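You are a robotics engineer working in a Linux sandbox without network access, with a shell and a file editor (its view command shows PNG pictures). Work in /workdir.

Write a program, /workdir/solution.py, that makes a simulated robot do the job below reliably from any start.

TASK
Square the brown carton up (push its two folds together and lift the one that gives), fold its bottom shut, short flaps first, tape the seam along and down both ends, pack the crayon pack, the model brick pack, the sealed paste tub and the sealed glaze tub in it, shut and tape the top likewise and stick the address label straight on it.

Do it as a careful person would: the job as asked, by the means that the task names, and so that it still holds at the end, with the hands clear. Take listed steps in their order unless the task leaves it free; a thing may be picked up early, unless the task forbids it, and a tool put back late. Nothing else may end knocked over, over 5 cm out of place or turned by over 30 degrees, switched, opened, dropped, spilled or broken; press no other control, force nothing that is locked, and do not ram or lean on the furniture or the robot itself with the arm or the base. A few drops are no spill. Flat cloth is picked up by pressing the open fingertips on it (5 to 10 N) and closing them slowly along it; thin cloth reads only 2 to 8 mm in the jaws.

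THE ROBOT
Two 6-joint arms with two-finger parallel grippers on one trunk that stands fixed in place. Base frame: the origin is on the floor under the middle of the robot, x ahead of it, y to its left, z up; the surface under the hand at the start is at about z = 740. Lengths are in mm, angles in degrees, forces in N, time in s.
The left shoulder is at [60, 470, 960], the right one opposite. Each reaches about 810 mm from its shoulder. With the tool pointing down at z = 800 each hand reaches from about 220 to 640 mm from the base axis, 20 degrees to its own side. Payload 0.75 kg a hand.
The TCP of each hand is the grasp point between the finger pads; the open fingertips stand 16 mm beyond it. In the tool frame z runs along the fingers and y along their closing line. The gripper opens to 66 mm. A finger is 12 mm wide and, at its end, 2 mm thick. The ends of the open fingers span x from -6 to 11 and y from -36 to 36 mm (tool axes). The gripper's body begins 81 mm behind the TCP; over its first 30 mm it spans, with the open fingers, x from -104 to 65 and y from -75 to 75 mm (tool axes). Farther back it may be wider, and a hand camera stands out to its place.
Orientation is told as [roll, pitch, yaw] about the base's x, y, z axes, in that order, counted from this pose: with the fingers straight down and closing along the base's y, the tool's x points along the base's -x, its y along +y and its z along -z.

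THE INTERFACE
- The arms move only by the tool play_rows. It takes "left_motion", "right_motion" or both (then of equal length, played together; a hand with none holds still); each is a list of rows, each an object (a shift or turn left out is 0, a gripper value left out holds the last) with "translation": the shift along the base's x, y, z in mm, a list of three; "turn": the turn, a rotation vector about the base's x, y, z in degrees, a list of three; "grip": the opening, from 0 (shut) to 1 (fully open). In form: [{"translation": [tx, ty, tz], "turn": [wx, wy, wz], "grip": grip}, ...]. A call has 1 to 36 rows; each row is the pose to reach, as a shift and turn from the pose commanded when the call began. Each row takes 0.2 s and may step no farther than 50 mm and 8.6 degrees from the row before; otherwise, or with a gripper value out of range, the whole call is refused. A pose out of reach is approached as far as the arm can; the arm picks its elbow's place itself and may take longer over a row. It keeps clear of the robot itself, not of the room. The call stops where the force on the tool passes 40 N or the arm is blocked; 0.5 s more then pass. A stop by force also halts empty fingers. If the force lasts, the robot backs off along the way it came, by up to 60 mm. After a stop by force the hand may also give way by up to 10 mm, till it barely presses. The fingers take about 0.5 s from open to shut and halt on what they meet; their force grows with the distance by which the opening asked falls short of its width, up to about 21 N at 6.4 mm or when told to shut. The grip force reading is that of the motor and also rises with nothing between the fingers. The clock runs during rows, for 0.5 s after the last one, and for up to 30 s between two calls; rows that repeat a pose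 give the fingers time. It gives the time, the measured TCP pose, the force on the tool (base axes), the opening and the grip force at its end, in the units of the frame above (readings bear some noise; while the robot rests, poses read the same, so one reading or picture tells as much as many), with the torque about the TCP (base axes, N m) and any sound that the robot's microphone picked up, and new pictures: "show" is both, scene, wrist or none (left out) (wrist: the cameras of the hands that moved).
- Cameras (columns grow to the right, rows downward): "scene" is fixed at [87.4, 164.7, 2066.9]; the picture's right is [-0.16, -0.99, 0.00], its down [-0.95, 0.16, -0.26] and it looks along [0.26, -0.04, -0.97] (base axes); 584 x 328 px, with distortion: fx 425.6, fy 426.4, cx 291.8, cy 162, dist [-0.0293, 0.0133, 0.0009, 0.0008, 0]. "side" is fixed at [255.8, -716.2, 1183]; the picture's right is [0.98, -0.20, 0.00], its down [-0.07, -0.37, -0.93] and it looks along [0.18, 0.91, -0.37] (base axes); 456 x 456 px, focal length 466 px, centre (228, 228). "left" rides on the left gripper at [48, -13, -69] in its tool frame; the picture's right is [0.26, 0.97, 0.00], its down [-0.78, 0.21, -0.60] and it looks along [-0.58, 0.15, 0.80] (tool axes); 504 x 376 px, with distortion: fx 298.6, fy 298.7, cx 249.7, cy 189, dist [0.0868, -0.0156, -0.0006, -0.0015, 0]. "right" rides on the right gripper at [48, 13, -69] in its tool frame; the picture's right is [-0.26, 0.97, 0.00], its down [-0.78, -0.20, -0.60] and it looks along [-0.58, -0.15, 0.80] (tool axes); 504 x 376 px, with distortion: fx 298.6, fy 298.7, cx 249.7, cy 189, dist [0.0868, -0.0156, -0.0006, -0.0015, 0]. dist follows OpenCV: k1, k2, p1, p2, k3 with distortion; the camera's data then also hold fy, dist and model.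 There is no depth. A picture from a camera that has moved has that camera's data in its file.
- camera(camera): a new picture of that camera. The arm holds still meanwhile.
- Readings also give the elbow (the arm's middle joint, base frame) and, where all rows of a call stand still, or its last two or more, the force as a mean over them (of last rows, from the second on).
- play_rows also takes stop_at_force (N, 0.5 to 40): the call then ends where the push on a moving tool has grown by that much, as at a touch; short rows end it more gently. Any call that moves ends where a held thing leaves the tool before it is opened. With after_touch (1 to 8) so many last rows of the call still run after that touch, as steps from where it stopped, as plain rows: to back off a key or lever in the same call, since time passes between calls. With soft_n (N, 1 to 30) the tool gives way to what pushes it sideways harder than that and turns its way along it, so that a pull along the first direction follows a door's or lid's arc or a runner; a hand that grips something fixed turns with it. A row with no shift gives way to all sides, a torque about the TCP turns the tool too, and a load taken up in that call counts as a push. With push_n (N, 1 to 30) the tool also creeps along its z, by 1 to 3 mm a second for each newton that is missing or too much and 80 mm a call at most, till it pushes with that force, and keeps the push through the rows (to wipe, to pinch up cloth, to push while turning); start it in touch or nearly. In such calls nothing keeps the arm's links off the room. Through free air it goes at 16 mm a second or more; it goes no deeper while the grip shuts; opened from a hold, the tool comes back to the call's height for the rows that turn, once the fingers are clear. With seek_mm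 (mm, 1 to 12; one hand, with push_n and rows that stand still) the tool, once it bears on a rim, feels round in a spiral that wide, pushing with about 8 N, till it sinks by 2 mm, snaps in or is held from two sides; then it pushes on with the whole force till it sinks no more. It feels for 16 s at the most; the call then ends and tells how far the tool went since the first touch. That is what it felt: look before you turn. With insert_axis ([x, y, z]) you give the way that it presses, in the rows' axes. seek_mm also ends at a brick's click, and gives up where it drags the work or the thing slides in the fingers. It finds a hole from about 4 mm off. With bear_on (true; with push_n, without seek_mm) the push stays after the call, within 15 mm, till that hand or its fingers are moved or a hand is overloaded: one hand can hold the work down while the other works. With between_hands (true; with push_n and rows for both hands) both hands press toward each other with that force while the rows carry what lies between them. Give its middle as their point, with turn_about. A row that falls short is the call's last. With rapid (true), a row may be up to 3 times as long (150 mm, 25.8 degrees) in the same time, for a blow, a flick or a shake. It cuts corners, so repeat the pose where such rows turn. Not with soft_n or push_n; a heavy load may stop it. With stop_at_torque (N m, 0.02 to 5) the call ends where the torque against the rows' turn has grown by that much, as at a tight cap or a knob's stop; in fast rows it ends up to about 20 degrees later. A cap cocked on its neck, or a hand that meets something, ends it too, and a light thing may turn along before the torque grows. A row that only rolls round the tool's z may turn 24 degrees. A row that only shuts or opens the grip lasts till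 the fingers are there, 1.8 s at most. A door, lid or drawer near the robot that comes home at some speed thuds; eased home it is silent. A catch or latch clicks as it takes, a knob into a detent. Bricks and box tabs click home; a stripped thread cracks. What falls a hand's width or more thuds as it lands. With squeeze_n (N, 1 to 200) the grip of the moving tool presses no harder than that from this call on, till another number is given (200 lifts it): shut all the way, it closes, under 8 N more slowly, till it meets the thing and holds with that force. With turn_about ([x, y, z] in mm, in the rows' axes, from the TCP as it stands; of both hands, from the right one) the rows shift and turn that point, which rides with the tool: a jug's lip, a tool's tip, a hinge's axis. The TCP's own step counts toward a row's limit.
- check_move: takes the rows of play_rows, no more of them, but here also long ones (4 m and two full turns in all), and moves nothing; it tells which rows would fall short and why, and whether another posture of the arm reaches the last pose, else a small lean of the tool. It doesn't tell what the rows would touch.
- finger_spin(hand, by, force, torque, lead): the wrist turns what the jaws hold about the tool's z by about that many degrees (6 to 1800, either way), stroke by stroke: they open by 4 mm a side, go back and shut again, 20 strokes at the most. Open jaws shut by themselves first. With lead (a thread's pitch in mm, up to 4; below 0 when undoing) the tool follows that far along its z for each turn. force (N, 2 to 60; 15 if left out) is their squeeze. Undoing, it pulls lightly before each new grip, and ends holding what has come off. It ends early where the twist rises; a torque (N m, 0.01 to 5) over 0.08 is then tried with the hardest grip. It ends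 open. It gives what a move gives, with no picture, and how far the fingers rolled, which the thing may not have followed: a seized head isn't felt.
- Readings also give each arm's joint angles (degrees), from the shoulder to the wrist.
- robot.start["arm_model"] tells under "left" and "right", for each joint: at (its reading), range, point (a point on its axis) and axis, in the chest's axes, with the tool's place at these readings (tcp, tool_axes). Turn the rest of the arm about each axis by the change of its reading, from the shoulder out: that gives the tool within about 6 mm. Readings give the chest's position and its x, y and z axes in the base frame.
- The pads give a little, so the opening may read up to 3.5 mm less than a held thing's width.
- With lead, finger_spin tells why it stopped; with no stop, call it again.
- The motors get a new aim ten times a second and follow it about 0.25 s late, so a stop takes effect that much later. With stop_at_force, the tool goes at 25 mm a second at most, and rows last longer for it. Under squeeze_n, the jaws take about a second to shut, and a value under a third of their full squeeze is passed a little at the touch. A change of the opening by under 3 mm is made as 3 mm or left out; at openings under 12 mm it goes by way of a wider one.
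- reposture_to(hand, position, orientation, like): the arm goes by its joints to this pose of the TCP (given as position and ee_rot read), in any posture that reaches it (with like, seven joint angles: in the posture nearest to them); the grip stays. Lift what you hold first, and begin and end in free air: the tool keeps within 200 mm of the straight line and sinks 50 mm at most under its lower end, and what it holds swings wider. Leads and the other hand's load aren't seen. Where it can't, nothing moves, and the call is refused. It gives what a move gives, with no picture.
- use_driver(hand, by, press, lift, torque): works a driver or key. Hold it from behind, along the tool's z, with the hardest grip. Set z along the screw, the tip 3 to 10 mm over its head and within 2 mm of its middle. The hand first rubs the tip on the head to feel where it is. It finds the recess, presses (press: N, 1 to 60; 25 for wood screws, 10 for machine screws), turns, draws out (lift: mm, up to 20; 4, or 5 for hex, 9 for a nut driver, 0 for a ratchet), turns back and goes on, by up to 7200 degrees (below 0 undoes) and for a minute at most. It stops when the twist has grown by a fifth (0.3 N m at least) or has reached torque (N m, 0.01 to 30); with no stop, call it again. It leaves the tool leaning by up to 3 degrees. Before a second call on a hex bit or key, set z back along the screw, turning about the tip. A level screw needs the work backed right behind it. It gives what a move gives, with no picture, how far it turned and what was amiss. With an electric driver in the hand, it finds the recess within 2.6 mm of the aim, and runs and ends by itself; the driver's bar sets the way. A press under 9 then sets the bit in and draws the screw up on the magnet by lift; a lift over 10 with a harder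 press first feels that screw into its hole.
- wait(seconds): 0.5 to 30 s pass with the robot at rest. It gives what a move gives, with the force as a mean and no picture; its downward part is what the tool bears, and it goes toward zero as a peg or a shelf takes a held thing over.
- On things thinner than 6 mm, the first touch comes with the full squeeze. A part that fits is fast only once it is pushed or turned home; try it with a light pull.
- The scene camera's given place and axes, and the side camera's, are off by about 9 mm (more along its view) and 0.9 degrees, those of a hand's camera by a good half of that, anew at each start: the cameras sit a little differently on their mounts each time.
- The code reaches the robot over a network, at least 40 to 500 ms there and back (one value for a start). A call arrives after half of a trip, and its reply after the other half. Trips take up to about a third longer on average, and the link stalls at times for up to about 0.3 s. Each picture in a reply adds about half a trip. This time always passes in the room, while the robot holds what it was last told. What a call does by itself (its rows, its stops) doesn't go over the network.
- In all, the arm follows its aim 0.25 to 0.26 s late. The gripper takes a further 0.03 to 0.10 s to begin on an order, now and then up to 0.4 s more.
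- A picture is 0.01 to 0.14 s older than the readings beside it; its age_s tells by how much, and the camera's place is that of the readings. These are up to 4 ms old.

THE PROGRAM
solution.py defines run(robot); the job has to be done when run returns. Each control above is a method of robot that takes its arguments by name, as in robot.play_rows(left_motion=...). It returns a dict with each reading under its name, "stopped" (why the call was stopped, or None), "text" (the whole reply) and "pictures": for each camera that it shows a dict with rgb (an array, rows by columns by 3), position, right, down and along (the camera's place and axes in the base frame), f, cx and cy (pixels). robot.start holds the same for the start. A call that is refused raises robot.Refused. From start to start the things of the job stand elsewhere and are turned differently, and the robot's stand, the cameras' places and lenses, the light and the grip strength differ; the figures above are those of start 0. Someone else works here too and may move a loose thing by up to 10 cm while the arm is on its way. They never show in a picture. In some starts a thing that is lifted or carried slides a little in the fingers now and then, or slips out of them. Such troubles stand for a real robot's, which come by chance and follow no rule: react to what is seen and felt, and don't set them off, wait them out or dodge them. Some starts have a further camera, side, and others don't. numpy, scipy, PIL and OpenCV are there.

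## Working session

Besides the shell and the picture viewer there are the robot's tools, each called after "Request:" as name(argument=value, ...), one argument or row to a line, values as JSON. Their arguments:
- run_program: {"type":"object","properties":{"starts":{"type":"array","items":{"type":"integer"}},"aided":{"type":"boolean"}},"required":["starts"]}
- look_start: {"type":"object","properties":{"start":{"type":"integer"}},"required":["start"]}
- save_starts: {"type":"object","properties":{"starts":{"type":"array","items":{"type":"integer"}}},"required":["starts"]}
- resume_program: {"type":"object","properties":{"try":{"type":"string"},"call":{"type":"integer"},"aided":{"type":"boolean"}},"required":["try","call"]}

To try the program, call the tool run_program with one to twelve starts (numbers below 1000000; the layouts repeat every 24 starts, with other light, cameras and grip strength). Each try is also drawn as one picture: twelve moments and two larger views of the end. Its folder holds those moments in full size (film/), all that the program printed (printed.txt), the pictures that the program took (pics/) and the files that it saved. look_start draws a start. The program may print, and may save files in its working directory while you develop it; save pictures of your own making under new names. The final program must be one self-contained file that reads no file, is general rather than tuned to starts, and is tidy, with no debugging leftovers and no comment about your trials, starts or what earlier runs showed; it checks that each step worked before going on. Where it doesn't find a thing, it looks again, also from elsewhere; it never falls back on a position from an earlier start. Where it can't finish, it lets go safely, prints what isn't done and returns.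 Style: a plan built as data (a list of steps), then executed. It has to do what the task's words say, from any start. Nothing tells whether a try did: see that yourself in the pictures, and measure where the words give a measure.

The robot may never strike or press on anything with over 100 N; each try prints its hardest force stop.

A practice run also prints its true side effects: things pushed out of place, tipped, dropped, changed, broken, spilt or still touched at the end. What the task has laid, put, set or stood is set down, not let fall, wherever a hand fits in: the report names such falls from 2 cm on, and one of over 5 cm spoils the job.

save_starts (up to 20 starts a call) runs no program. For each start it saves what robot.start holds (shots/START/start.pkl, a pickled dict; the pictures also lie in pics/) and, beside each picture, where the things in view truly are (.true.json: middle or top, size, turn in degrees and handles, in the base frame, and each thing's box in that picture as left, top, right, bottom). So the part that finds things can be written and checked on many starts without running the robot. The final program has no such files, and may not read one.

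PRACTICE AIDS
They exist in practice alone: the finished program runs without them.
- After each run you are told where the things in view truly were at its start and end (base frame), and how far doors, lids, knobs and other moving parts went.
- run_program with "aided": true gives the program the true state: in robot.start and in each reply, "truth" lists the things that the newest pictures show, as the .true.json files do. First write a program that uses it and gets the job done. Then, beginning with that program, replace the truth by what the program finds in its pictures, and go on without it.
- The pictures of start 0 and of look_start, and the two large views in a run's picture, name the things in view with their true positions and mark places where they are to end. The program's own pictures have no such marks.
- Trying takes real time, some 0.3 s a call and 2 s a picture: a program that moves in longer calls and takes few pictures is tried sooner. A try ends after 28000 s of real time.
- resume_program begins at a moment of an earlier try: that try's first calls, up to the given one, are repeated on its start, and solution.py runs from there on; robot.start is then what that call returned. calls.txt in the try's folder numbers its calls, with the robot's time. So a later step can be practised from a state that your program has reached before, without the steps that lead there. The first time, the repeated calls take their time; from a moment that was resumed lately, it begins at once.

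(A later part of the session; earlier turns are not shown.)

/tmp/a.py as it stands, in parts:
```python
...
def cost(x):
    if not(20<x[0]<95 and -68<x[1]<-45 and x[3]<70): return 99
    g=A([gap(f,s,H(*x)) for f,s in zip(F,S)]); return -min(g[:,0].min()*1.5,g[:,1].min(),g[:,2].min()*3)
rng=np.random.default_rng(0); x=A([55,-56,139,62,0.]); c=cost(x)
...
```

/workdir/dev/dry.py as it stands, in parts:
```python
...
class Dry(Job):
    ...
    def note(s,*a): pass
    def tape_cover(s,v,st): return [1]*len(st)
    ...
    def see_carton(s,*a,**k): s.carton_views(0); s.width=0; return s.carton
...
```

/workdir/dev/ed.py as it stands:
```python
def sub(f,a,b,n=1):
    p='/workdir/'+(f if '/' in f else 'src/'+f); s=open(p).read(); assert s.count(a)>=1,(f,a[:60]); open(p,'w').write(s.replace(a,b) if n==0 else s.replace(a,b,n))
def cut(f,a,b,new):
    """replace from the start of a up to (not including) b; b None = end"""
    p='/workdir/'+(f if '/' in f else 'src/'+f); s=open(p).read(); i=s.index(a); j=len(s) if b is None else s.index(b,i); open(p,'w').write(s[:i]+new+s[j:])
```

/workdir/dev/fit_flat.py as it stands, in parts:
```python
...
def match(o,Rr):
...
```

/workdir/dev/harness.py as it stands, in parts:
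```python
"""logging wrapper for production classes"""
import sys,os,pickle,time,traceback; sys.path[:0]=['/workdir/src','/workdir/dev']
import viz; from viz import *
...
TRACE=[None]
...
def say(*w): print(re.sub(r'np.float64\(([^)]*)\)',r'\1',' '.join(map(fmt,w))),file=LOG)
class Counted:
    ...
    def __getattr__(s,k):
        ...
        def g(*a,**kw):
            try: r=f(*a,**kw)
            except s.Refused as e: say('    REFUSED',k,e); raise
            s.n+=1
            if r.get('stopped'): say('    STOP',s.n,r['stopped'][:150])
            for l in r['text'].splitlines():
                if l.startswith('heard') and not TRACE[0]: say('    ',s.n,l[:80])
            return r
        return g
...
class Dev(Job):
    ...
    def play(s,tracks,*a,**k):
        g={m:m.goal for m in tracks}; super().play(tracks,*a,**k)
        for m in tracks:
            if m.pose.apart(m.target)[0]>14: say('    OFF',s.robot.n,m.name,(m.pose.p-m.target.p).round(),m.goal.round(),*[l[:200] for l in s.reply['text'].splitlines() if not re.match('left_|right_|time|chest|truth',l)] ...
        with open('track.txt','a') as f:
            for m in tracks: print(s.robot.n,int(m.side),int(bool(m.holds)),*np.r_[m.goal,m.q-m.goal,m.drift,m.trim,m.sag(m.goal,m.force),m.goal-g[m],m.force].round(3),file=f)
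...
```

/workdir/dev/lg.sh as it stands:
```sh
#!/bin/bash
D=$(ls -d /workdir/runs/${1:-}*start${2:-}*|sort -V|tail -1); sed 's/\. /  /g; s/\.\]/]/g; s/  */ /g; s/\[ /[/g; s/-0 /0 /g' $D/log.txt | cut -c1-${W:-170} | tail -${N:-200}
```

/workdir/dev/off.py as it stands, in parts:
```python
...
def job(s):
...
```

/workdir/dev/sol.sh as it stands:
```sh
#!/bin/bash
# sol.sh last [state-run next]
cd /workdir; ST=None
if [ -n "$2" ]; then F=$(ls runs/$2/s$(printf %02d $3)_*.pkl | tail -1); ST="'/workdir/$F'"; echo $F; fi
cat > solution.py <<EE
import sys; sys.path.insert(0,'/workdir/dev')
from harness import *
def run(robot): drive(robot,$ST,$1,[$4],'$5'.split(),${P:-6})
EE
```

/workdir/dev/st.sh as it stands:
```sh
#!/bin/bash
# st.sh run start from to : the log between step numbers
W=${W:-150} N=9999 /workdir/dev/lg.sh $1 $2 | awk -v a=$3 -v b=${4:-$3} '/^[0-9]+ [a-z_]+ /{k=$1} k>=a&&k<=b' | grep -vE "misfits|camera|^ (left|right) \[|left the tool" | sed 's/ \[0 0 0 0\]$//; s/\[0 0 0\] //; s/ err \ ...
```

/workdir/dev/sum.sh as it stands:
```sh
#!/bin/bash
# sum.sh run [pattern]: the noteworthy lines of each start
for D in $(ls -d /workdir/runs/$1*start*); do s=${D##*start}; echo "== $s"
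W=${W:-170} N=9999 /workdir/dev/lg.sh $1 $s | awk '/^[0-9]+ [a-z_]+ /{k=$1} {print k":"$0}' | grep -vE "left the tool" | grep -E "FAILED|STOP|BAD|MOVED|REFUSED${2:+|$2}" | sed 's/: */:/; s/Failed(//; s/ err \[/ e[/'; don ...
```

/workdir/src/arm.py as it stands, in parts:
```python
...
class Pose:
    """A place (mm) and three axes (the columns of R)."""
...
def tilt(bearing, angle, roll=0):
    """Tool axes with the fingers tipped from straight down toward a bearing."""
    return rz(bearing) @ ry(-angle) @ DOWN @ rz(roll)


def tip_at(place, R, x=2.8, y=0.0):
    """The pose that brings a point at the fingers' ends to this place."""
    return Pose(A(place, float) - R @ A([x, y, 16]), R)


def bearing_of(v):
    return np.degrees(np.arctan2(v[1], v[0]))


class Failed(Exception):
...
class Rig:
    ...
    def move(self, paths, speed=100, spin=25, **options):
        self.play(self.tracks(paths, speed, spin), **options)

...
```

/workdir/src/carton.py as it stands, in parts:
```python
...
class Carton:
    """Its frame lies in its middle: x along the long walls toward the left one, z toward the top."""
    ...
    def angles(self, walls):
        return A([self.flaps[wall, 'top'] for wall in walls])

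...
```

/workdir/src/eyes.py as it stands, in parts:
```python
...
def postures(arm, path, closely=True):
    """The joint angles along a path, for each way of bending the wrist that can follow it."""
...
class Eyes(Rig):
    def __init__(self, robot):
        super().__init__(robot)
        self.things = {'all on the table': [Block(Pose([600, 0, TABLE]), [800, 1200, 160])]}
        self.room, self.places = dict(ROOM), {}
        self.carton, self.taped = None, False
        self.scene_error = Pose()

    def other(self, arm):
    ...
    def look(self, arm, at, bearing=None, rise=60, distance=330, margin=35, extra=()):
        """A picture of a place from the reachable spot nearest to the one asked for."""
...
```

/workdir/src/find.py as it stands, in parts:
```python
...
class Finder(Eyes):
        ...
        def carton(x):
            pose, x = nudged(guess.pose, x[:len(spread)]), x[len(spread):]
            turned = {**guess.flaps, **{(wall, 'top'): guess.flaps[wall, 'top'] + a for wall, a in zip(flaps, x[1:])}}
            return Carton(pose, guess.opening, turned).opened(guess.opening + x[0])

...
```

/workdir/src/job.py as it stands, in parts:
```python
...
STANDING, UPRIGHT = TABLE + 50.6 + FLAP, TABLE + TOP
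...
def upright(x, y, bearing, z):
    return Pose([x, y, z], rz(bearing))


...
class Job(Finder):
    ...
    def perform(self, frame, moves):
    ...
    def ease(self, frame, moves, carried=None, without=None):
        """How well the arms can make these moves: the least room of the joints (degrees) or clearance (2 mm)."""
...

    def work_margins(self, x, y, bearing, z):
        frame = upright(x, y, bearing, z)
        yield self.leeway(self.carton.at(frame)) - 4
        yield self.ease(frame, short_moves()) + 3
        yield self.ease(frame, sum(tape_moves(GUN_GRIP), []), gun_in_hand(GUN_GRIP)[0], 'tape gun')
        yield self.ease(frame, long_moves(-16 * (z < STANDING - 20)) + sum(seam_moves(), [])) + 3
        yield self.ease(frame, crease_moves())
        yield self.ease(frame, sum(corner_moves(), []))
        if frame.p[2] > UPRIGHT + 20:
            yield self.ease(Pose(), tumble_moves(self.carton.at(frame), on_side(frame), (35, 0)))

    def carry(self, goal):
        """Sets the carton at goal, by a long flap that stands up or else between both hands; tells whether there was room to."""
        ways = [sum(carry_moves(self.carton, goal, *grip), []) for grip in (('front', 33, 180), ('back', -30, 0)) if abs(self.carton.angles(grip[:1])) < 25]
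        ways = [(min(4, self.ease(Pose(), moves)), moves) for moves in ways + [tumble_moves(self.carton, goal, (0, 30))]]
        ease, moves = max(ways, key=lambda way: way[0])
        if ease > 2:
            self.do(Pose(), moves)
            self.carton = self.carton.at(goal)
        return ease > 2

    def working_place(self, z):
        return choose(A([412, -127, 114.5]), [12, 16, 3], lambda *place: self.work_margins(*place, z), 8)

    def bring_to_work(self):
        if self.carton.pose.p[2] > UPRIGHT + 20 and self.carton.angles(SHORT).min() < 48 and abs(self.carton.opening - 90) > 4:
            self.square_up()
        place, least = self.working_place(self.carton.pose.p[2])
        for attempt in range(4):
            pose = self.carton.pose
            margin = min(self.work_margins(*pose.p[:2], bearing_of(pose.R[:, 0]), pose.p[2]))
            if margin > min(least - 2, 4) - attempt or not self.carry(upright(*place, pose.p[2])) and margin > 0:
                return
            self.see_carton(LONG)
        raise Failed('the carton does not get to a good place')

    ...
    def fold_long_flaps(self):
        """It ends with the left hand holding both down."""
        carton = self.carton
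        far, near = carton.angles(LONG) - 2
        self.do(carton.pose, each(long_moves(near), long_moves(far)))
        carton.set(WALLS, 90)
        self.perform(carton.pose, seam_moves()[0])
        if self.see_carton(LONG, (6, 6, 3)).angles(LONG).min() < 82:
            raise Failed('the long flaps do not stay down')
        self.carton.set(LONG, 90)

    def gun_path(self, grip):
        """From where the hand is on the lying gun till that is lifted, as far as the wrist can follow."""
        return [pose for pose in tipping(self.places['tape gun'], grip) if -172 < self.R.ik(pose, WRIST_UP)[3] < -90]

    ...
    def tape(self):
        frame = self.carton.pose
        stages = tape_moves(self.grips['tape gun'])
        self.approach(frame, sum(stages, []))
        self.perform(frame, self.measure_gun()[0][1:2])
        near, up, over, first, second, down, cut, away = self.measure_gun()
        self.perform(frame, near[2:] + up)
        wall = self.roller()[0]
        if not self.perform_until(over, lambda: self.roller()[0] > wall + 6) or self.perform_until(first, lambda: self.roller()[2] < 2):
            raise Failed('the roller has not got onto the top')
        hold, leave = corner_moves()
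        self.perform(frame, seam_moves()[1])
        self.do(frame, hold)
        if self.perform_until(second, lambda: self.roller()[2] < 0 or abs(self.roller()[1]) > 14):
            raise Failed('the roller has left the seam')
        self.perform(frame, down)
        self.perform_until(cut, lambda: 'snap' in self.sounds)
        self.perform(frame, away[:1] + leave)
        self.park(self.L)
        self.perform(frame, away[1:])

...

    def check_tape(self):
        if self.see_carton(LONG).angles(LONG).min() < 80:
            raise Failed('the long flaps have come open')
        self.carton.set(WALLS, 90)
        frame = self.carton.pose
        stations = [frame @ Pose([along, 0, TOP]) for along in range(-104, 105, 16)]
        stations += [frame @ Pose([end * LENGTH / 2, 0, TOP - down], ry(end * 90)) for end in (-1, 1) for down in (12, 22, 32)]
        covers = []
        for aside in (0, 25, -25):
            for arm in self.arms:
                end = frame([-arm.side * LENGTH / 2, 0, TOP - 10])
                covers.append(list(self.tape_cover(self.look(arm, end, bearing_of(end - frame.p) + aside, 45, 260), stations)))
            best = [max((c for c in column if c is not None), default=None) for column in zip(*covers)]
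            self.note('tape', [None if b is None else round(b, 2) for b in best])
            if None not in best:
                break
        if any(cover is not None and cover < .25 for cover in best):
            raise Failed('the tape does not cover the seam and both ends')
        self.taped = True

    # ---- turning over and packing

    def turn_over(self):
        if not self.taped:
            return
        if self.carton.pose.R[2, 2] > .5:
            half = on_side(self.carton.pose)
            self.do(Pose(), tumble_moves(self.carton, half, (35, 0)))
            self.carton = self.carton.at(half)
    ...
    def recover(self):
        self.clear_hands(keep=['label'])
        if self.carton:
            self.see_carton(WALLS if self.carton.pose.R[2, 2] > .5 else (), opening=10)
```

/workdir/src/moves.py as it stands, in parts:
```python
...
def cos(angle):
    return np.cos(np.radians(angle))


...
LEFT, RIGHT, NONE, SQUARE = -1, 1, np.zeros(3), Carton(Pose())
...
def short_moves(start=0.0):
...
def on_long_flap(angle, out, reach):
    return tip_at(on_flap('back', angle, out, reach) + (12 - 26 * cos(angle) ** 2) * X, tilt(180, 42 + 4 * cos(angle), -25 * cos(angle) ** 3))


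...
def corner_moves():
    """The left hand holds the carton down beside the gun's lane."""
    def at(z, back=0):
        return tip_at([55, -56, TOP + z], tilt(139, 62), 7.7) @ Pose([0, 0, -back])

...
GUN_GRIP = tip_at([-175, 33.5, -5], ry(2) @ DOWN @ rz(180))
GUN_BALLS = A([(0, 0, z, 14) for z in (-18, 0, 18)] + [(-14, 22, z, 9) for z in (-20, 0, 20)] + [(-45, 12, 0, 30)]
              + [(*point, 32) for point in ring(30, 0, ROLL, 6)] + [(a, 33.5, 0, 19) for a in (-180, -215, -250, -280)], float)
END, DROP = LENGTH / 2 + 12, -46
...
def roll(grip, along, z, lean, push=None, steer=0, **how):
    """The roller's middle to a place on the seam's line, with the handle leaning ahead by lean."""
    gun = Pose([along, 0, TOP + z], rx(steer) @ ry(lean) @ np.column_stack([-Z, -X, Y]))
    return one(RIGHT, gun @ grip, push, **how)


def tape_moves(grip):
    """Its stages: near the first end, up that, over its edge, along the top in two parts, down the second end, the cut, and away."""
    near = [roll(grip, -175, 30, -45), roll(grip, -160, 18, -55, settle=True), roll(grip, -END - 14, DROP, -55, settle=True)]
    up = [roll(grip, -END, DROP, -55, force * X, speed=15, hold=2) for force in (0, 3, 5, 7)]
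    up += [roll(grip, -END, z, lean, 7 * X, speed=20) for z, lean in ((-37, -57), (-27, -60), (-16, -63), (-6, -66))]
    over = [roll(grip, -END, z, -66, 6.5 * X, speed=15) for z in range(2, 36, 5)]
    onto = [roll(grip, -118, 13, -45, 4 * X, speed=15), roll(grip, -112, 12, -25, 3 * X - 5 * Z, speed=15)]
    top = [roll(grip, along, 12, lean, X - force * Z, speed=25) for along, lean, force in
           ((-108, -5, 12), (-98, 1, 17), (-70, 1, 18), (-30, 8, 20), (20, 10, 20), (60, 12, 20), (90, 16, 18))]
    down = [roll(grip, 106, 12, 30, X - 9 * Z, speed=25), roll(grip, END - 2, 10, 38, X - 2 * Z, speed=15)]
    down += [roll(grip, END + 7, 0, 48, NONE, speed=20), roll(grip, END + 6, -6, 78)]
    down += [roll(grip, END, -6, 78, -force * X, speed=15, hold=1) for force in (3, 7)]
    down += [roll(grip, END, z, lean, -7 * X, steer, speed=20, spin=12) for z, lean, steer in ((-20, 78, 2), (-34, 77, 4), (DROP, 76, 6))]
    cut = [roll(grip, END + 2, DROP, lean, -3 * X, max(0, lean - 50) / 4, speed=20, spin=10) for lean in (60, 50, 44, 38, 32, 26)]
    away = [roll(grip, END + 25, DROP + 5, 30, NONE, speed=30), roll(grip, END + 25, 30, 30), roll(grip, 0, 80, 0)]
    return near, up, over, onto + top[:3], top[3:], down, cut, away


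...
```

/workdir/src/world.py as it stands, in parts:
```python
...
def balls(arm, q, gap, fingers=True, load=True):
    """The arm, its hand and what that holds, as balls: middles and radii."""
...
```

```bash
cd /workdir && sed -i 's/20<x\[0\]<95 and -68<x\[1\]<-45 and x\[3\]<70/20<x[0]<70 and -60<x[1]<-45 and x[3]<67/; s/g\[:,0\].min()\*1.5/g[:,0].min()*1.1/' /tmp/a.py; echo "show([68,-59,135,66,20]); show([68,-59,132,66,0])" >> /tmp/a.py; python3 /tmp/a.py | tail -4
```

```text
[ 69. -57. 141.  67.  38.] [(10, 11, 17), (10, 23, 21), (10, 37, 24), (10, 55, 27), (10, 7, 16), (10, 19, 20), (10, 32, 23), (10, 50, 27), (10, 19, 10), (10, 32, 14), (10, 45, 16), (10, 61, 20), (10, 14, 9), (10, 28, 13), (10, 40, 16), (10, 57, 19)]
-7.279079842743364
[ 68 -59 135  66  20] [(21, 1, 9), (21, 22, 15), (21, 39, 19), (21, 62, 23), (21, -5, 6), (21, 15, 14), (21, 34, 18), (21, 56, 22), (21, 12, 4), (21, 32, 8), (21, 50, 12), (21, 68, 16), (21, 6, 2), (21, 25, 7), (21, 45, 11), (21, 64, 15)]
[ 68 -59 132  66   0] [(23, -1, -2), (23, 19, 11), (23, 39, 16), (23, 61, 20), (23, -12, -9), (23, 12, 8), (23, 32, 14), (23, 55, 20), (23, 9, -1), (23, 28, 4), (23, 47, 9), (23, 70, 13), (23, 0, -5), (23, 21, 3), (23, 41, 8), (23, 65, 12)]
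```

```bash
cd /workdir && dev/st.sh 096 106 4 10 | grep carton | head -8 | cut -c1-100; cat > /tmp/e.py <<'E'
import sys; sys.path.insert(0,'/workdir/dev')
from ed import *
sub('moves.py',"tip_at([55, -56, TOP + z], tilt(139, 62), 7.7)","tip_at([68, -59, TOP + z], tilt(138, 65, 20), 7.7)")
sub('moves.py',"down += [roll(grip, END + 7, 0, 48, NONE, speed=20), roll(grip, END + 6, -6, 78)]","down += [roll(grip, END + 7, z, lean, NONE, speed=20) for z, lean in ((0, 48), (-3, 63), (-6, 78))]")
sub('job.py',"        yield self.ease(frame, short_moves()) + 3\n","        yield self.elbow_room(upright(x, y, bearing - 2.5, z)) / 3 + 2\n        yield self.ease(frame, short_moves()) + 3\n")
sub('job.py',"    def work_margins(self",'''    def elbow_room(self, frame):
        """How far the end of the gun's handle keeps from the left arm while that holds the carton."""
        tracks = postures(self.L, [frame @ corner_moves()[0][-1].poses[0]])
        ends = A([(frame @ move.poses[1] @ GUN_GRIP.inv())(GUN_BALLS[-1, :3]) for move in tape_moves(GUN_GRIP)[5]])
        points, radii = balls(self.L, tracks[0][0], 0) if tracks else (ends, 0)
        return (np.linalg.norm(points - ends[:, None], axis=2) - radii).min() - GUN_BALLS[-1, 3]

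    def work_margins(self''')
sub('dev/harness.py',"if l.startswith('heard') and not TRACE[0]: say('    ',s.n,l[:80])","if l.startswith('heard') and not TRACE[0]: say('    ',s.n,l[:80])\n                elif not re.match('left_|right_|time|chest|truth|heard|stopped|(left|right) joints allow|force stops|picture',l) and l.strip(): say('    TEXT',s.n,l[:150])")
sub('dev/harness.py',",*[l[:200] for l in s.reply['text'].splitlines() if not re.match('left_|right_|time|chest|truth',l)][:2])",")")
sub('dev/sum.sh',"FAILED|STOP","FAILED|leant|STOP")
E
python3 /tmp/e.py; cat > /tmp/a.py <<'E'
import sys; sys.path.insert(0,'/workdir/dev')
from off import *
for s in (10,16,0):
    b=job(s)
    for z in (STANDING,UPRIGHT):
        b.carton=Carton(upright(415,-127,113,z)); t=time.time(); p,l=b.working_place(z); print(s,z,p,'%.1f'%l,A(list(b.work_margins(*p,z))).round(),'%.1fs'%(time.time()-t))
        if s==10: print([ '%.0f'%min(b.work_margins(*(p+d),z)) for d in ([0,0,-4],[0,0,-2],[0,0,2],[0,0,4],[-10,0,0],[10,0,0],[0,-12,0],[0,12,0])])
E
python3 /tmp/a.py
```

```text
 carton 0181l [420 -56 911] 91 open 126 [0 0 0 0] share 0.68/333 e 0 [0 1 0 -1]
 carton 0209l [427 -70 887] 90 open 89 [0 0 0 0] share 0.70/342 e 0 [2 1 0 -2]
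 carton 0221l [416 -129 867] 113 open 90 [0 0 0 0] share 0.57/483 e 0 [1 1 0 -1]
 carton 0251l [414 -124 867] 113 open 91 [64 49 -1 -1] share 0.63/569 e 0 [63 49 0 -1]
 carton 0283l [412 -126 867] 113 open 90 [95 99 -1 -1] share 0.66/606 e 0 [94 98 0 -1]
 carton 0340r [415 -124 867] 108 open 92 [90 90 91 90] share 0.50/462 e -1 [94 97 89 90]
 carton 0416l [414 -125 867] 113 open 90 [95 99 53 55] share 0.66/615 e 0 [94 97 52 53]
 carton 0472r [414 -125 867] 113 open 92 [90 90 92 91] share 0.55/470 e 0 [94 97 90 90]
10 866.6 [ 415.1 -127.4  113.1] 8.0 [29.  8.  8. 11. 14. 19. 19.  8.] 1.5s
['2', '5', '5', '-47', '7', '7', '7', '6']
10 792.3 [ 417.9 -128.5  112.5] 5.8 [28. 10. 10.  6. 14. 24. 12.] 6.4s
['-1', '4', '2', '-2', '1', '6', '6', '4']
16 866.6 [ 410.7 -118.1  113.1] 7.4 [ 8.  8.  8.  7. 14. 21. 21.  8.] 1.5s
16 792.3 [ 413.6 -126.4  111.5] 4.5 [ 4.  8. 11.  6. 16. 25. 12.] 5.2s
0 866.6 [ 413.2 -119.5  113.7] 7.7 [ 9.  9.  8.  9. 12. 21. 21.  8.] 1.2s
0 792.3 [ 420.7 -124.5  112.8] 5.8 [ 6. 10. 10.  6. 12. 25. 13.] 4.8s
```

```bash
cd /workdir && W=200 N=999 dev/lg.sh 101 106 | grep -E "carton 0|FAILED|^[0-9N]" | cut -c1-150; for s in 101 106 112; do dev/st.sh 096 $s 10 10 | grep -v OFF | sed -n 2,21p | sed -E 's/.* c (\[[^]]*\])( \[[^]]*\])? .*/\2/' | tr -d '\n' | sed 's/\[0 0 //g; s/\]//g' | cut -c1-100; echo; done
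```

```text
12 tape @359
13 put_back tape gun @486
14 check_tape @492
 carton 0496l [424 -157 867] 110 open 92 [90 90 68 90] share 0.48/428 err [3.4 -2.9 -0.5 0.1 0 -0.1] -1 [94 97 90 90]
FAILED @502 Failed('the long flaps have come open') check_tape:385
None recover @503
 carton 0510l [424 -157 867] 110 open 92 [94 88 67 88] share 0.48/427 err [3.4 -2.7 -0.3 0.1 0 -0.1] -1 [94 97 90 90]
9 bring_to_work @514
 carton 0541l [412 -125 867] 114 open 92 [94 88 67 89] share 0.48/425 err [4 -2.4 -0.6 0.1 0 0 ] -1 [94 97 90 90]
10 fold_long_flaps @547
 carton 0580r [411 -126 867] 114 open 91 [90 90 20 90] share 0.42/290 err [2.3 -3.8 -1.1 0.2 0 0 ] -1 [94 97 90 90]
FAILED @582 Failed('the long flaps do not stay down') fold_long_flaps:304
None recover @583
 carton 0592l [413 -126 867] 114 open 92 [94 88 64 89] share 0.47/415 err [4 -3 -0.5 0.2 -0.1 -0.1] -1 [94 97 90 90]
9 bring_to_work @596
10 fold_long_flaps @596
 carton 0629r [412 -126 867] 114 open 91 [90 90 20 90] share 0.41/283 err [2 -3.7 -1.1 0.2 0 0 ] -1 [94 97 90 90]
FAILED @631 Failed('the long flaps do not stay down') fold_long_flaps:304
 -0 -1 -1 -1 -1 -1 -1 -1 -1 -1 -1 -1 -1 -1 -1 -1 -1 carton 0367r [420 -132 867 109 open 92 [90 90 90

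 -4 -5 -7 -9 -8 -8 -8 -8 -8 -8 -8 -8 -8 -8 -8 -8 -8 -8 -8 carton 0340r [415 -124 867 108 open 92 [90

 -4 -3 -4 -7 -7 -7 -7 -7 -7 -7 -7 -7 -7 -7 -7 -7 -7 -7 -7 carton 0416r [412 -113 867 110 open 92 [90
```

```bash
cd /workdir && cat > /tmp/e.py <<'E'
import sys; sys.path.insert(0,'/workdir/dev')
from ed import *
sub('moves.py',"(12 - 26 * cos(angle) ** 2) * X","np.interp(angle, (45, 90), (-9, 12)) * X")
sub('job.py','''            pose = self.carton.pose
            margin = min(self.work_margins(*pose.p[:2], bearing_of(pose.R[:, 0]), pose.p[2]))
            if margin > min(least - 2, 4) - attempt or not self.carry(upright(*place, pose.p[2])) and margin > 0:
''','''            margin = self.work_margin()
            if margin > min(least - 2, 4) - attempt or not self.carry(upright(*place, self.carton.pose.p[2])) and margin > 0:
''')
sub('job.py',"    def carry(self, goal):",'''    def work_margin(self):
        pose = self.carton.pose
        return min(self.work_margins(*pose.p[:2], bearing_of(pose.R[:, 0]), pose.p[2]))

    def carry(self, goal):''')
sub('job.py','''        self.carton.set(LONG, 90)

    def gun_path''','''        self.carton.set(LONG, 90)
        if self.work_margin() < -1:
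            raise Failed('the carton has moved out of good reach')

    def gun_path''')
sub('job.py',"        self.perform(frame, near[2:] + up)\n","        self.taped = None\n        self.perform(frame, near[2:] + up)\n")
cut('job.py',"    def check_tape(self):","    # ---- turning over",'''    def see_tape(self):
        """Notes whether tape holds the flaps, and tells whether it runs all along the seam and down both ends."""
        frame = self.see_carton(LONG).pose
        stations = [frame @ Pose([along, 0, TOP]) for along in range(-104, 105, 16)]
        stations += [frame @ Pose([end * LENGTH / 2, 0, TOP - down], ry(end * 90)) for end in (-1, 1) for down in (12, 22, 32)]
        covers = []
        for aside in (0, 25, -25):
            for arm in self.arms:
                end = frame([-arm.side * LENGTH / 2, 0, TOP - 10])
                covers.append(list(self.tape_cover(self.look(arm, end, bearing_of(end - frame.p) + aside, 45, 260), stations)))
            best = [max((c for c in column if c is not None), default=None) for column in zip(*covers)]
            self.note('tape', [None if b is None else round(b, 2) for b in best])
            if None not in best:
                break
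        covered = [cover is None or cover > .25 for cover in best]
        self.taped = sum(covered[:-6]) > 4 and self.carton.angles(LONG).max() > 70
        if self.taped:
            self.carton.set(WALLS, 90)
        return self.taped and all(covered)

    def check_tape(self):
        if not self.see_tape():
            raise Failed('the tape does not cover the seam and both ends')

''')
sub('job.py','''        if self.carton:
            self.see_carton(WALLS''','''        if self.taped is None:
            self.see_tape()
        elif self.carton:
            self.see_carton(WALLS''')
E
python3 /tmp/e.py; P=2 dev/sol.sh 99 "" "" 10,26
```

```text
(no output)
```

Request:
run_program(
  starts=[106,112,103],
  aided=true,
)

```text
start 106: the program ran to its end; ended at 1431 s after 683 calls; force stops 0; side effects: none; picture: runs/102_start106/film.png
truly, at the start (base frame, mm): brown carton middle [499.0, -20.0, 742.0], turned -82.0 degrees; crayon pack middle [422.0, 173.0, 758.0], turned 0.0 degrees; brown carton inside top [454.0, -26.0, 818.0], turned -82.0 degrees; model brick pack middle [512.0, 263.0, 765.0], turned 0.0 degrees; sealed paste tub middle [402.0, 263.0, 768.0], turned 0.0 degrees; sealed glaze tub middle [530.0, 173.0, 767.0], turned 0.0 degrees; address label middle [624.0, 297.0, 815.0], turned -92.0 degrees; brown carton front bottom flap middle [411.0, -32.0, 742.0], turned to 0.0 degrees (shut 90.0, open 0.0); brown carton left bottom flap middle [410.0, 3.0, 748.0], turned to 0.0 degrees (shut 90.0, open 0.0); brown carton back bottom flap middle [431.0, -181.0, 751.0], turned to 0.0 degrees (shut 90.0, open 0.0); order parts board middle [462.0, 218.0, 744.0], turned 0.0 degrees; brown carton left wall middle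 [494.0, 15.0, 748.0], turned to 2.0 degrees (shut 90.0, open 0.0); brown carton right bottom flap middle [440.0, -215.0, 744.0], turned to -0.0 degrees (shut 90.0, open 0.0); brown carton back wall middle [519.0, -168.0, 751.0], turned to 178.0 degrees (shut 90.0, open 0.0); brown carton left top flap middle [578.0, 27.0, 748.0], turned to 0.0 degrees (shut 90.0, open 0.0); brown carton front top flap middle [587.0, -8.0, 742.0], turned to 0.0 degrees (shut 90.0, open 0.0)
truly, at the end (base frame, mm): brown carton middle [415.0, 4.0, 792.0], turned -85.0 degrees; crayon pack middle [422.0, 173.0, 758.0], turned 0.0 degrees; brown carton inside top [339.0, -2.0, 748.0], turned -85.0 degrees; model brick pack middle [512.0, 263.0, 765.0], turned 0.0 degrees; sealed paste tub middle [402.0, 263.0, 768.0], turned 0.0 degrees; sealed glaze tub middle [530.0, 173.0, 767.0], turned 0.0 degrees; address label middle [624.0, 297.0, 815.0], turned -92.0 degrees; brown carton left top flap middle [330.0, 106.0, 877.0], turned to 0.6 degrees (shut 90.0, open 0.0); brown carton left wall middle [330.0, 107.0, 792.0], turned to 87.5 degrees (shut 90.0, open 0.0); brown carton right top flap middle [348.0, -115.0, 877.0], turned to 1.4 degrees (shut 90.0, open 0.0); brown carton back top flap middle [227.0, -17.0, 857.0], turned to -67.7 degrees (shut 90.0, open 0.0); brown carton left bottom flap middle [335.0, 69.0, 745.0], turned to 89.9 degrees (shut 90.0, open 0.0); order parts board middle [462.0, 218.0, 744.0], turned 0.0 degrees; brown carton back wall middle [263.0, -14.0, 792.0], turned to 92.5 degrees (shut 90.0, open 0.0); brown carton front top flap middle [450.0, 7.0, 858.0], turned to -66.3 degrees (shut 90.0, open 0.0); brown carton back bottom flap middle [301.0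, -11.0, 742.0], turned to 90.2 degrees (shut 90.0, open 0.0)
truly, parts that move: brown carton front bottom flap turns from 90 (shut) to 0 (open) degrees: 0 at the start, -7.6 to 90.4 on the way, 90.1 at the end; brown carton left bottom flap turns from 90 (shut) to 0 (open) degrees: 0 at the start, 0 to 154.2 on the way, 89.9 at the end; brown carton back bottom flap turns from 90 (shut) to 0 (open) degrees: 0 at the start, -4.7 to 90.5 on the way, 90.2 at the end; brown carton left wall turns from 90 (shut) to 0 (open) degrees: 2 at the start, 2 to 135 on the way, 87.5 at the end; brown carton right bottom flap turns from 90 (shut) to 0 (open) degrees: -0 at the start, -0 to 164.4 on the way, 96 at the end; brown carton back wall turns from 90 (shut) to 0 (open) degrees: 178 at the start, 45 to 178 on the way, 92.5 at the end; brown carton left top flap turns from 90 (shut) to 0 (open) degrees: 0 at the start, -0.1 to 0.6 on the way, 0.6 at the end; brown carton front top flap turns from 90 (shut) to 0 (open) degrees: 0 at the start, -114.2 to 3.2 on the way, -66.3 at the end
fold_long_flaps: the carton has moved out of good reach
pack: there is no room to pack the crayon pack

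start 112: the program ran to its end; ended at 1226 s after 680 calls; force stops 0; side effects: carton back bottom is still touched; carton front bottom is still touched; picture: runs/102_start112/film.png
truly, at the start (base frame, mm): brown carton middle [389.0, 39.0, 742.0], turned -68.0 degrees; crayon pack middle [297.0, 344.0, 758.0], turned -87.0 degrees; brown carton inside top [347.0, 23.0, 818.0], turned -68.0 degrees; model brick pack middle [391.0, 258.0, 765.0], turned -87.0 degrees; sealed paste tub middle [386.0, 368.0, 768.0], turned -87.0 degrees; sealed glaze tub middle [302.0, 236.0, 767.0], turned -87.0 degrees; address label middle [517.0, 331.0, 815.0], turned -108.0 degrees; brown carton left bottom flap middle [297.0, 41.0, 748.0], turned to 0.0 degrees (shut 90.0, open 0.0); brown carton front bottom flap middle [306.0, 7.0, 742.0], turned to 0.0 degrees (shut 90.0, open 0.0); brown carton left wall middle [376.0, 72.0, 748.0], turned to 2.0 degrees (shut 90.0, open 0.0); brown carton back bottom flap middle [361.0, -133.0, 751.0], turned to 0.0 degrees (shut 90.0, open 0.0); brown carton left top flap middle [455.0, 103.0, 748.0], turned to 0.0 degrees (shut 90.0, open 0.0); brown carton back wall middle [444.0, -100.0, 751.0], turned to 178.0 degrees (shut 90.0, open 0.0); brown carton front top flap middle [471.0, 72.0, 742.0], turned to 0.0 degrees (shut 90.0, open 0.0); brown carton right bottom flap middle [378.0, -164.0, 744.0], turned to -0.0 degrees (shut 90.0, open 0.0); brown carton back top flap middle [527.0, -67.0, 751.0], turned to 0.0 degrees (shut 90.0, open 0.0)
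truly, at the end (base frame, mm): brown carton middle [340.0, -151.0, 866.0], turned -65.0 degrees; crayon pack middle [297.0, 344.0, 758.0], turned -87.0 degrees; brown carton inside top [410.0, -119.0, 911.0], turned -65.0 degrees; model brick pack middle [391.0, 258.0, 765.0], turned -87.0 degrees; sealed paste tub middle [386.0, 368.0, 768.0], turned -87.0 degrees; sealed glaze tub middle [302.0, 236.0, 767.0], turned -87.0 degrees; address label middle [517.0, 331.0, 815.0], turned -108.0 degrees; brown carton left bottom flap middle [379.0, -55.0, 913.0], turned to 90.8 degrees (shut 90.0, open 0.0); brown carton left wall middle [364.0, -20.0, 866.0], turned to 87.5 degrees (shut 90.0, open 0.0); brown carton back bottom flap middle [447.0, -108.0, 917.0], turned to 90.4 degrees (shut 90.0, open 0.0); brown carton front bottom flap middle [374.0, -135.0, 917.0], turned to 90.3 degrees (shut 90.0, open 0.0); brown carton back wall middle [482.0, -92.0, 866.0], turned to 92.5 degrees (shut 90.0, open 0.0); brown carton right bottom flap middle [443.0, -188.0, 911.0], turned to 93.5 degrees (shut 90.0, open 0.0); brown carton left top flap middle [364.0, -20.0, 781.0], turned to 0.0 degrees (shut 90.0, open 0.0); brown carton back top flap middle [482.0, -93.0, 778.0], turned to 0.5 degrees (shut 90.0, open 0.0); brown carton front top flap middle [341.0, -150.0, 778.0], turned to 1.6 degrees (shut 90.0, open 0.0)
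truly, parts that move: brown carton left bottom flap turns from 90 (shut) to 0 (open) degrees: 0 at the start, 0 to 153.7 on the way, 90.8 at the end; brown carton front bottom flap turns from 90 (shut) to 0 (open) degrees: 0 at the start, -2.2 to 90.4 on the way, 90.3 at the end; brown carton left wall turns from 90 (shut) to 0 (open) degrees: 2 at the start, 2 to 135 on the way, 87.5 at the end; brown carton back bottom flap turns from 90 (shut) to 0 (open) degrees: 0 at the start, -4.4 to 90.5 on the way, 90.4 at the end; brown carton left top flap turns from 90 (shut) to 0 (open) degrees: 0 at the start, 0 to 0 on the way, 0 at the end; brown carton back wall turns from 90 (shut) to 0 (open) degrees: 178 at the start, 45 to 178 on the way, 92.5 at the end; brown carton front top flap turns from 90 (shut) to 0 (open) degrees: 0 at the start, -0.9 to 1.6 on the way, 1.6 at the end; brown carton right bottom flap turns from 90 (shut) to 0 (open) degrees: -0 at the start, -0 to 158.7 on the way, 93.5 at the end
fold_long_flaps: the carton has moved out of good reach
put_back: stopped in row 4 (right hand): the held thing left the tool; the commanded pose is now the measured one

start 103: the program ran to its end; ended at 2325 s after 1157 calls; force stops 0; side effects: none; picture: runs/102_start103/film.png
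truly, at the start (base frame, mm): brown carton middle [450.0, 9.0, 742.0], turned -92.0 degrees; crayon pack middle [331.0, 288.0, 758.0], turned -93.0 degrees; brown carton inside top [405.0, 11.0, 818.0], turned -92.0 degrees; model brick pack middle [416.0, 194.0, 765.0], turned -93.0 degrees; sealed paste tub middle [422.0, 304.0, 768.0], turned -93.0 degrees; sealed glaze tub middle [326.0, 180.0, 767.0], turned -93.0 degrees; address label middle [577.0, 250.0, 815.0], turned -112.0 degrees; brown carton front bottom flap middle [361.0, 12.0, 742.0], turned to 0.0 degrees (shut 90.0, open 0.0); brown carton left bottom flap middle [366.0, 47.0, 748.0], turned to 0.0 degrees (shut 90.0, open 0.0); brown carton back bottom flap middle [355.0, -138.0, 751.0], turned to 0.0 degrees (shut 90.0, open 0.0); order parts board middle [374.0, 246.0, 744.0], turned -93.0 degrees; brown carton left wall middle [451.0, 44.0, 748.0], turned to 2.0 degrees (shut 90.0, open 0.0); brown carton right bottom flap middle [358.0, -173.0, 744.0], turned to -0.0 degrees (shut 90.0, open 0.0); brown carton back wall middle [444.0, -141.0, 751.0], turned to 178.0 degrees (shut 90.0, open 0.0); brown carton right wall middle [443.0, -176.0, 744.0], turned to 2.0 degrees (shut 90.0, open 0.0); label feeder middle [601.0, 240.0, 777.0], turned -112.0 degrees
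truly, at the end (base frame, mm): brown carton middle [492.0, -88.0, 792.0], turned -67.0 degrees; crayon pack middle [394.0, -70.0, 757.0], turned 112.0 degrees; brown carton inside top [422.0, -117.0, 748.0], turned -67.0 degrees; model brick pack middle [462.0, -126.0, 763.0], turned 25.0 degrees; sealed paste tub middle [391.0, -156.0, 766.0], turned 124.0 degrees; sealed glaze tub middle [457.0, -76.0, 765.0], turned 93.0 degrees; address label middle [387.0, -137.0, 845.0], turned -158.0 degrees; brown carton right top flap middle [450.0, -189.0, 835.0], turned to 96.4 degrees (shut 90.0, open 0.0); brown carton back top flap middle [388.0, -138.0, 843.0], turned to 90.1 degrees (shut 90.0, open 0.0); brown carton right wall middle [466.0, -223.0, 792.0], turned to 87.7 degrees (shut 90.0, open 0.0); order parts board middle [374.0, 246.0, 744.0], turned -93.0 degrees; red tape gun middle [519.0, -394.0, 769.0], turned -14.0 degrees; brown carton back wall middle [353.0, -152.0, 792.0], turned to 92.3 degrees (shut 90.0, open 0.0); folded t-shirt middle [470.0, -663.0, 771.0], turned -89.0 degrees; brown carton right bottom flap middle [450.0, -189.0, 745.0], turned to 89.7 degrees (shut 90.0, open 0.0); brown carton front top flap middle [457.0, -102.0, 843.0], turned to 90.3 degrees (shut 90.0, open 0.0)
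truly, parts that move: brown carton front bottom flap turns from 90 (shut) to 0 (open) degrees: 0 at the start, -7.4 to 90.5 on the way, 90 at the end; brown carton left bottom flap turns from 90 (shut) to 0 (open) degrees: 0 at the start, 0 to 157.1 on the way, 89.7 at the end; brown carton back bottom flap turns from 90 (shut) to 0 (open) degrees: 0 at the start, -4.3 to 90.5 on the way, 90 at the end; brown carton left wall turns from 90 (shut) to 0 (open) degrees: 2 at the start, 2 to 135 on the way, 87.7 at the end; brown carton right bottom flap turns from 90 (shut) to 0 (open) degrees: -0 at the start, -0 to 158.6 on the way, 89.7 at the end; brown carton back wall turns from 90 (shut) to 0 (open) degrees: 178 at the start, 45 to 178 on the way, 92.3 at the end; brown carton right wall turns from 90 (shut) to 0 (open) degrees: 2 at the start, 2 to 135 on the way, 87.7 at the end; brown carton left top flap turns from 90 (shut) to 0 (open) degrees: 0 at the start, 0 to 156 on the way, 93.9 at the end
The carton is packed, taped and labelled.
```

```bash
cd /workdir; ls; wc -l src/*.py; dev/sum.sh 102
```

```text
dev
log.txt
m.png
pics
runs
shots
solution.py
src
start0
tmp
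   360 src/arm.py
   118 src/carton.py
   236 src/eyes.py
   185 src/find.py
   586 src/job.py
   265 src/moves.py
    44 src/plan.py
   243 src/sight.py
    95 src/things.py
   102 src/world.py
  2234 total
== 103
== 106
10:FAILED @342 'the carton has moved out of good reach') fold_long_flaps:318
17:FAILED @664 'there is no room to pack the crayon pack') pack:484
17:FAILED @682 'there is no room to pack the crayon pack') pack:484
== 112
10:FAILED @368 'the carton has moved out of good reach') fold_long_flaps:318
10:carton 0667r [411 -125 867] 114 open 92 [90 90 90 90] share 0.30/226 BAD e[-0.8 -1.1 0 0.2 0 0 ] 0 [91 94 90 90]
10:carton 0672r [411 -124 867] 114 open 92 [90 90 90 90] share 0.33/285 BAD e[-0.3 -0.5 0.1 0.2 0.1 0.1] 0 [91 94 90 90]
10:carton 0677r [411 -124 867] 114 open 93 [90 90 90 90] share 0.29/217 BAD e[-0.5 -0.5 0.1 0.2 0.1 0.1] 0 [91 94 90 90]
10:FAILED @679 'the carton does not show as expected') fold_long_flaps:314 see_carton:137
```

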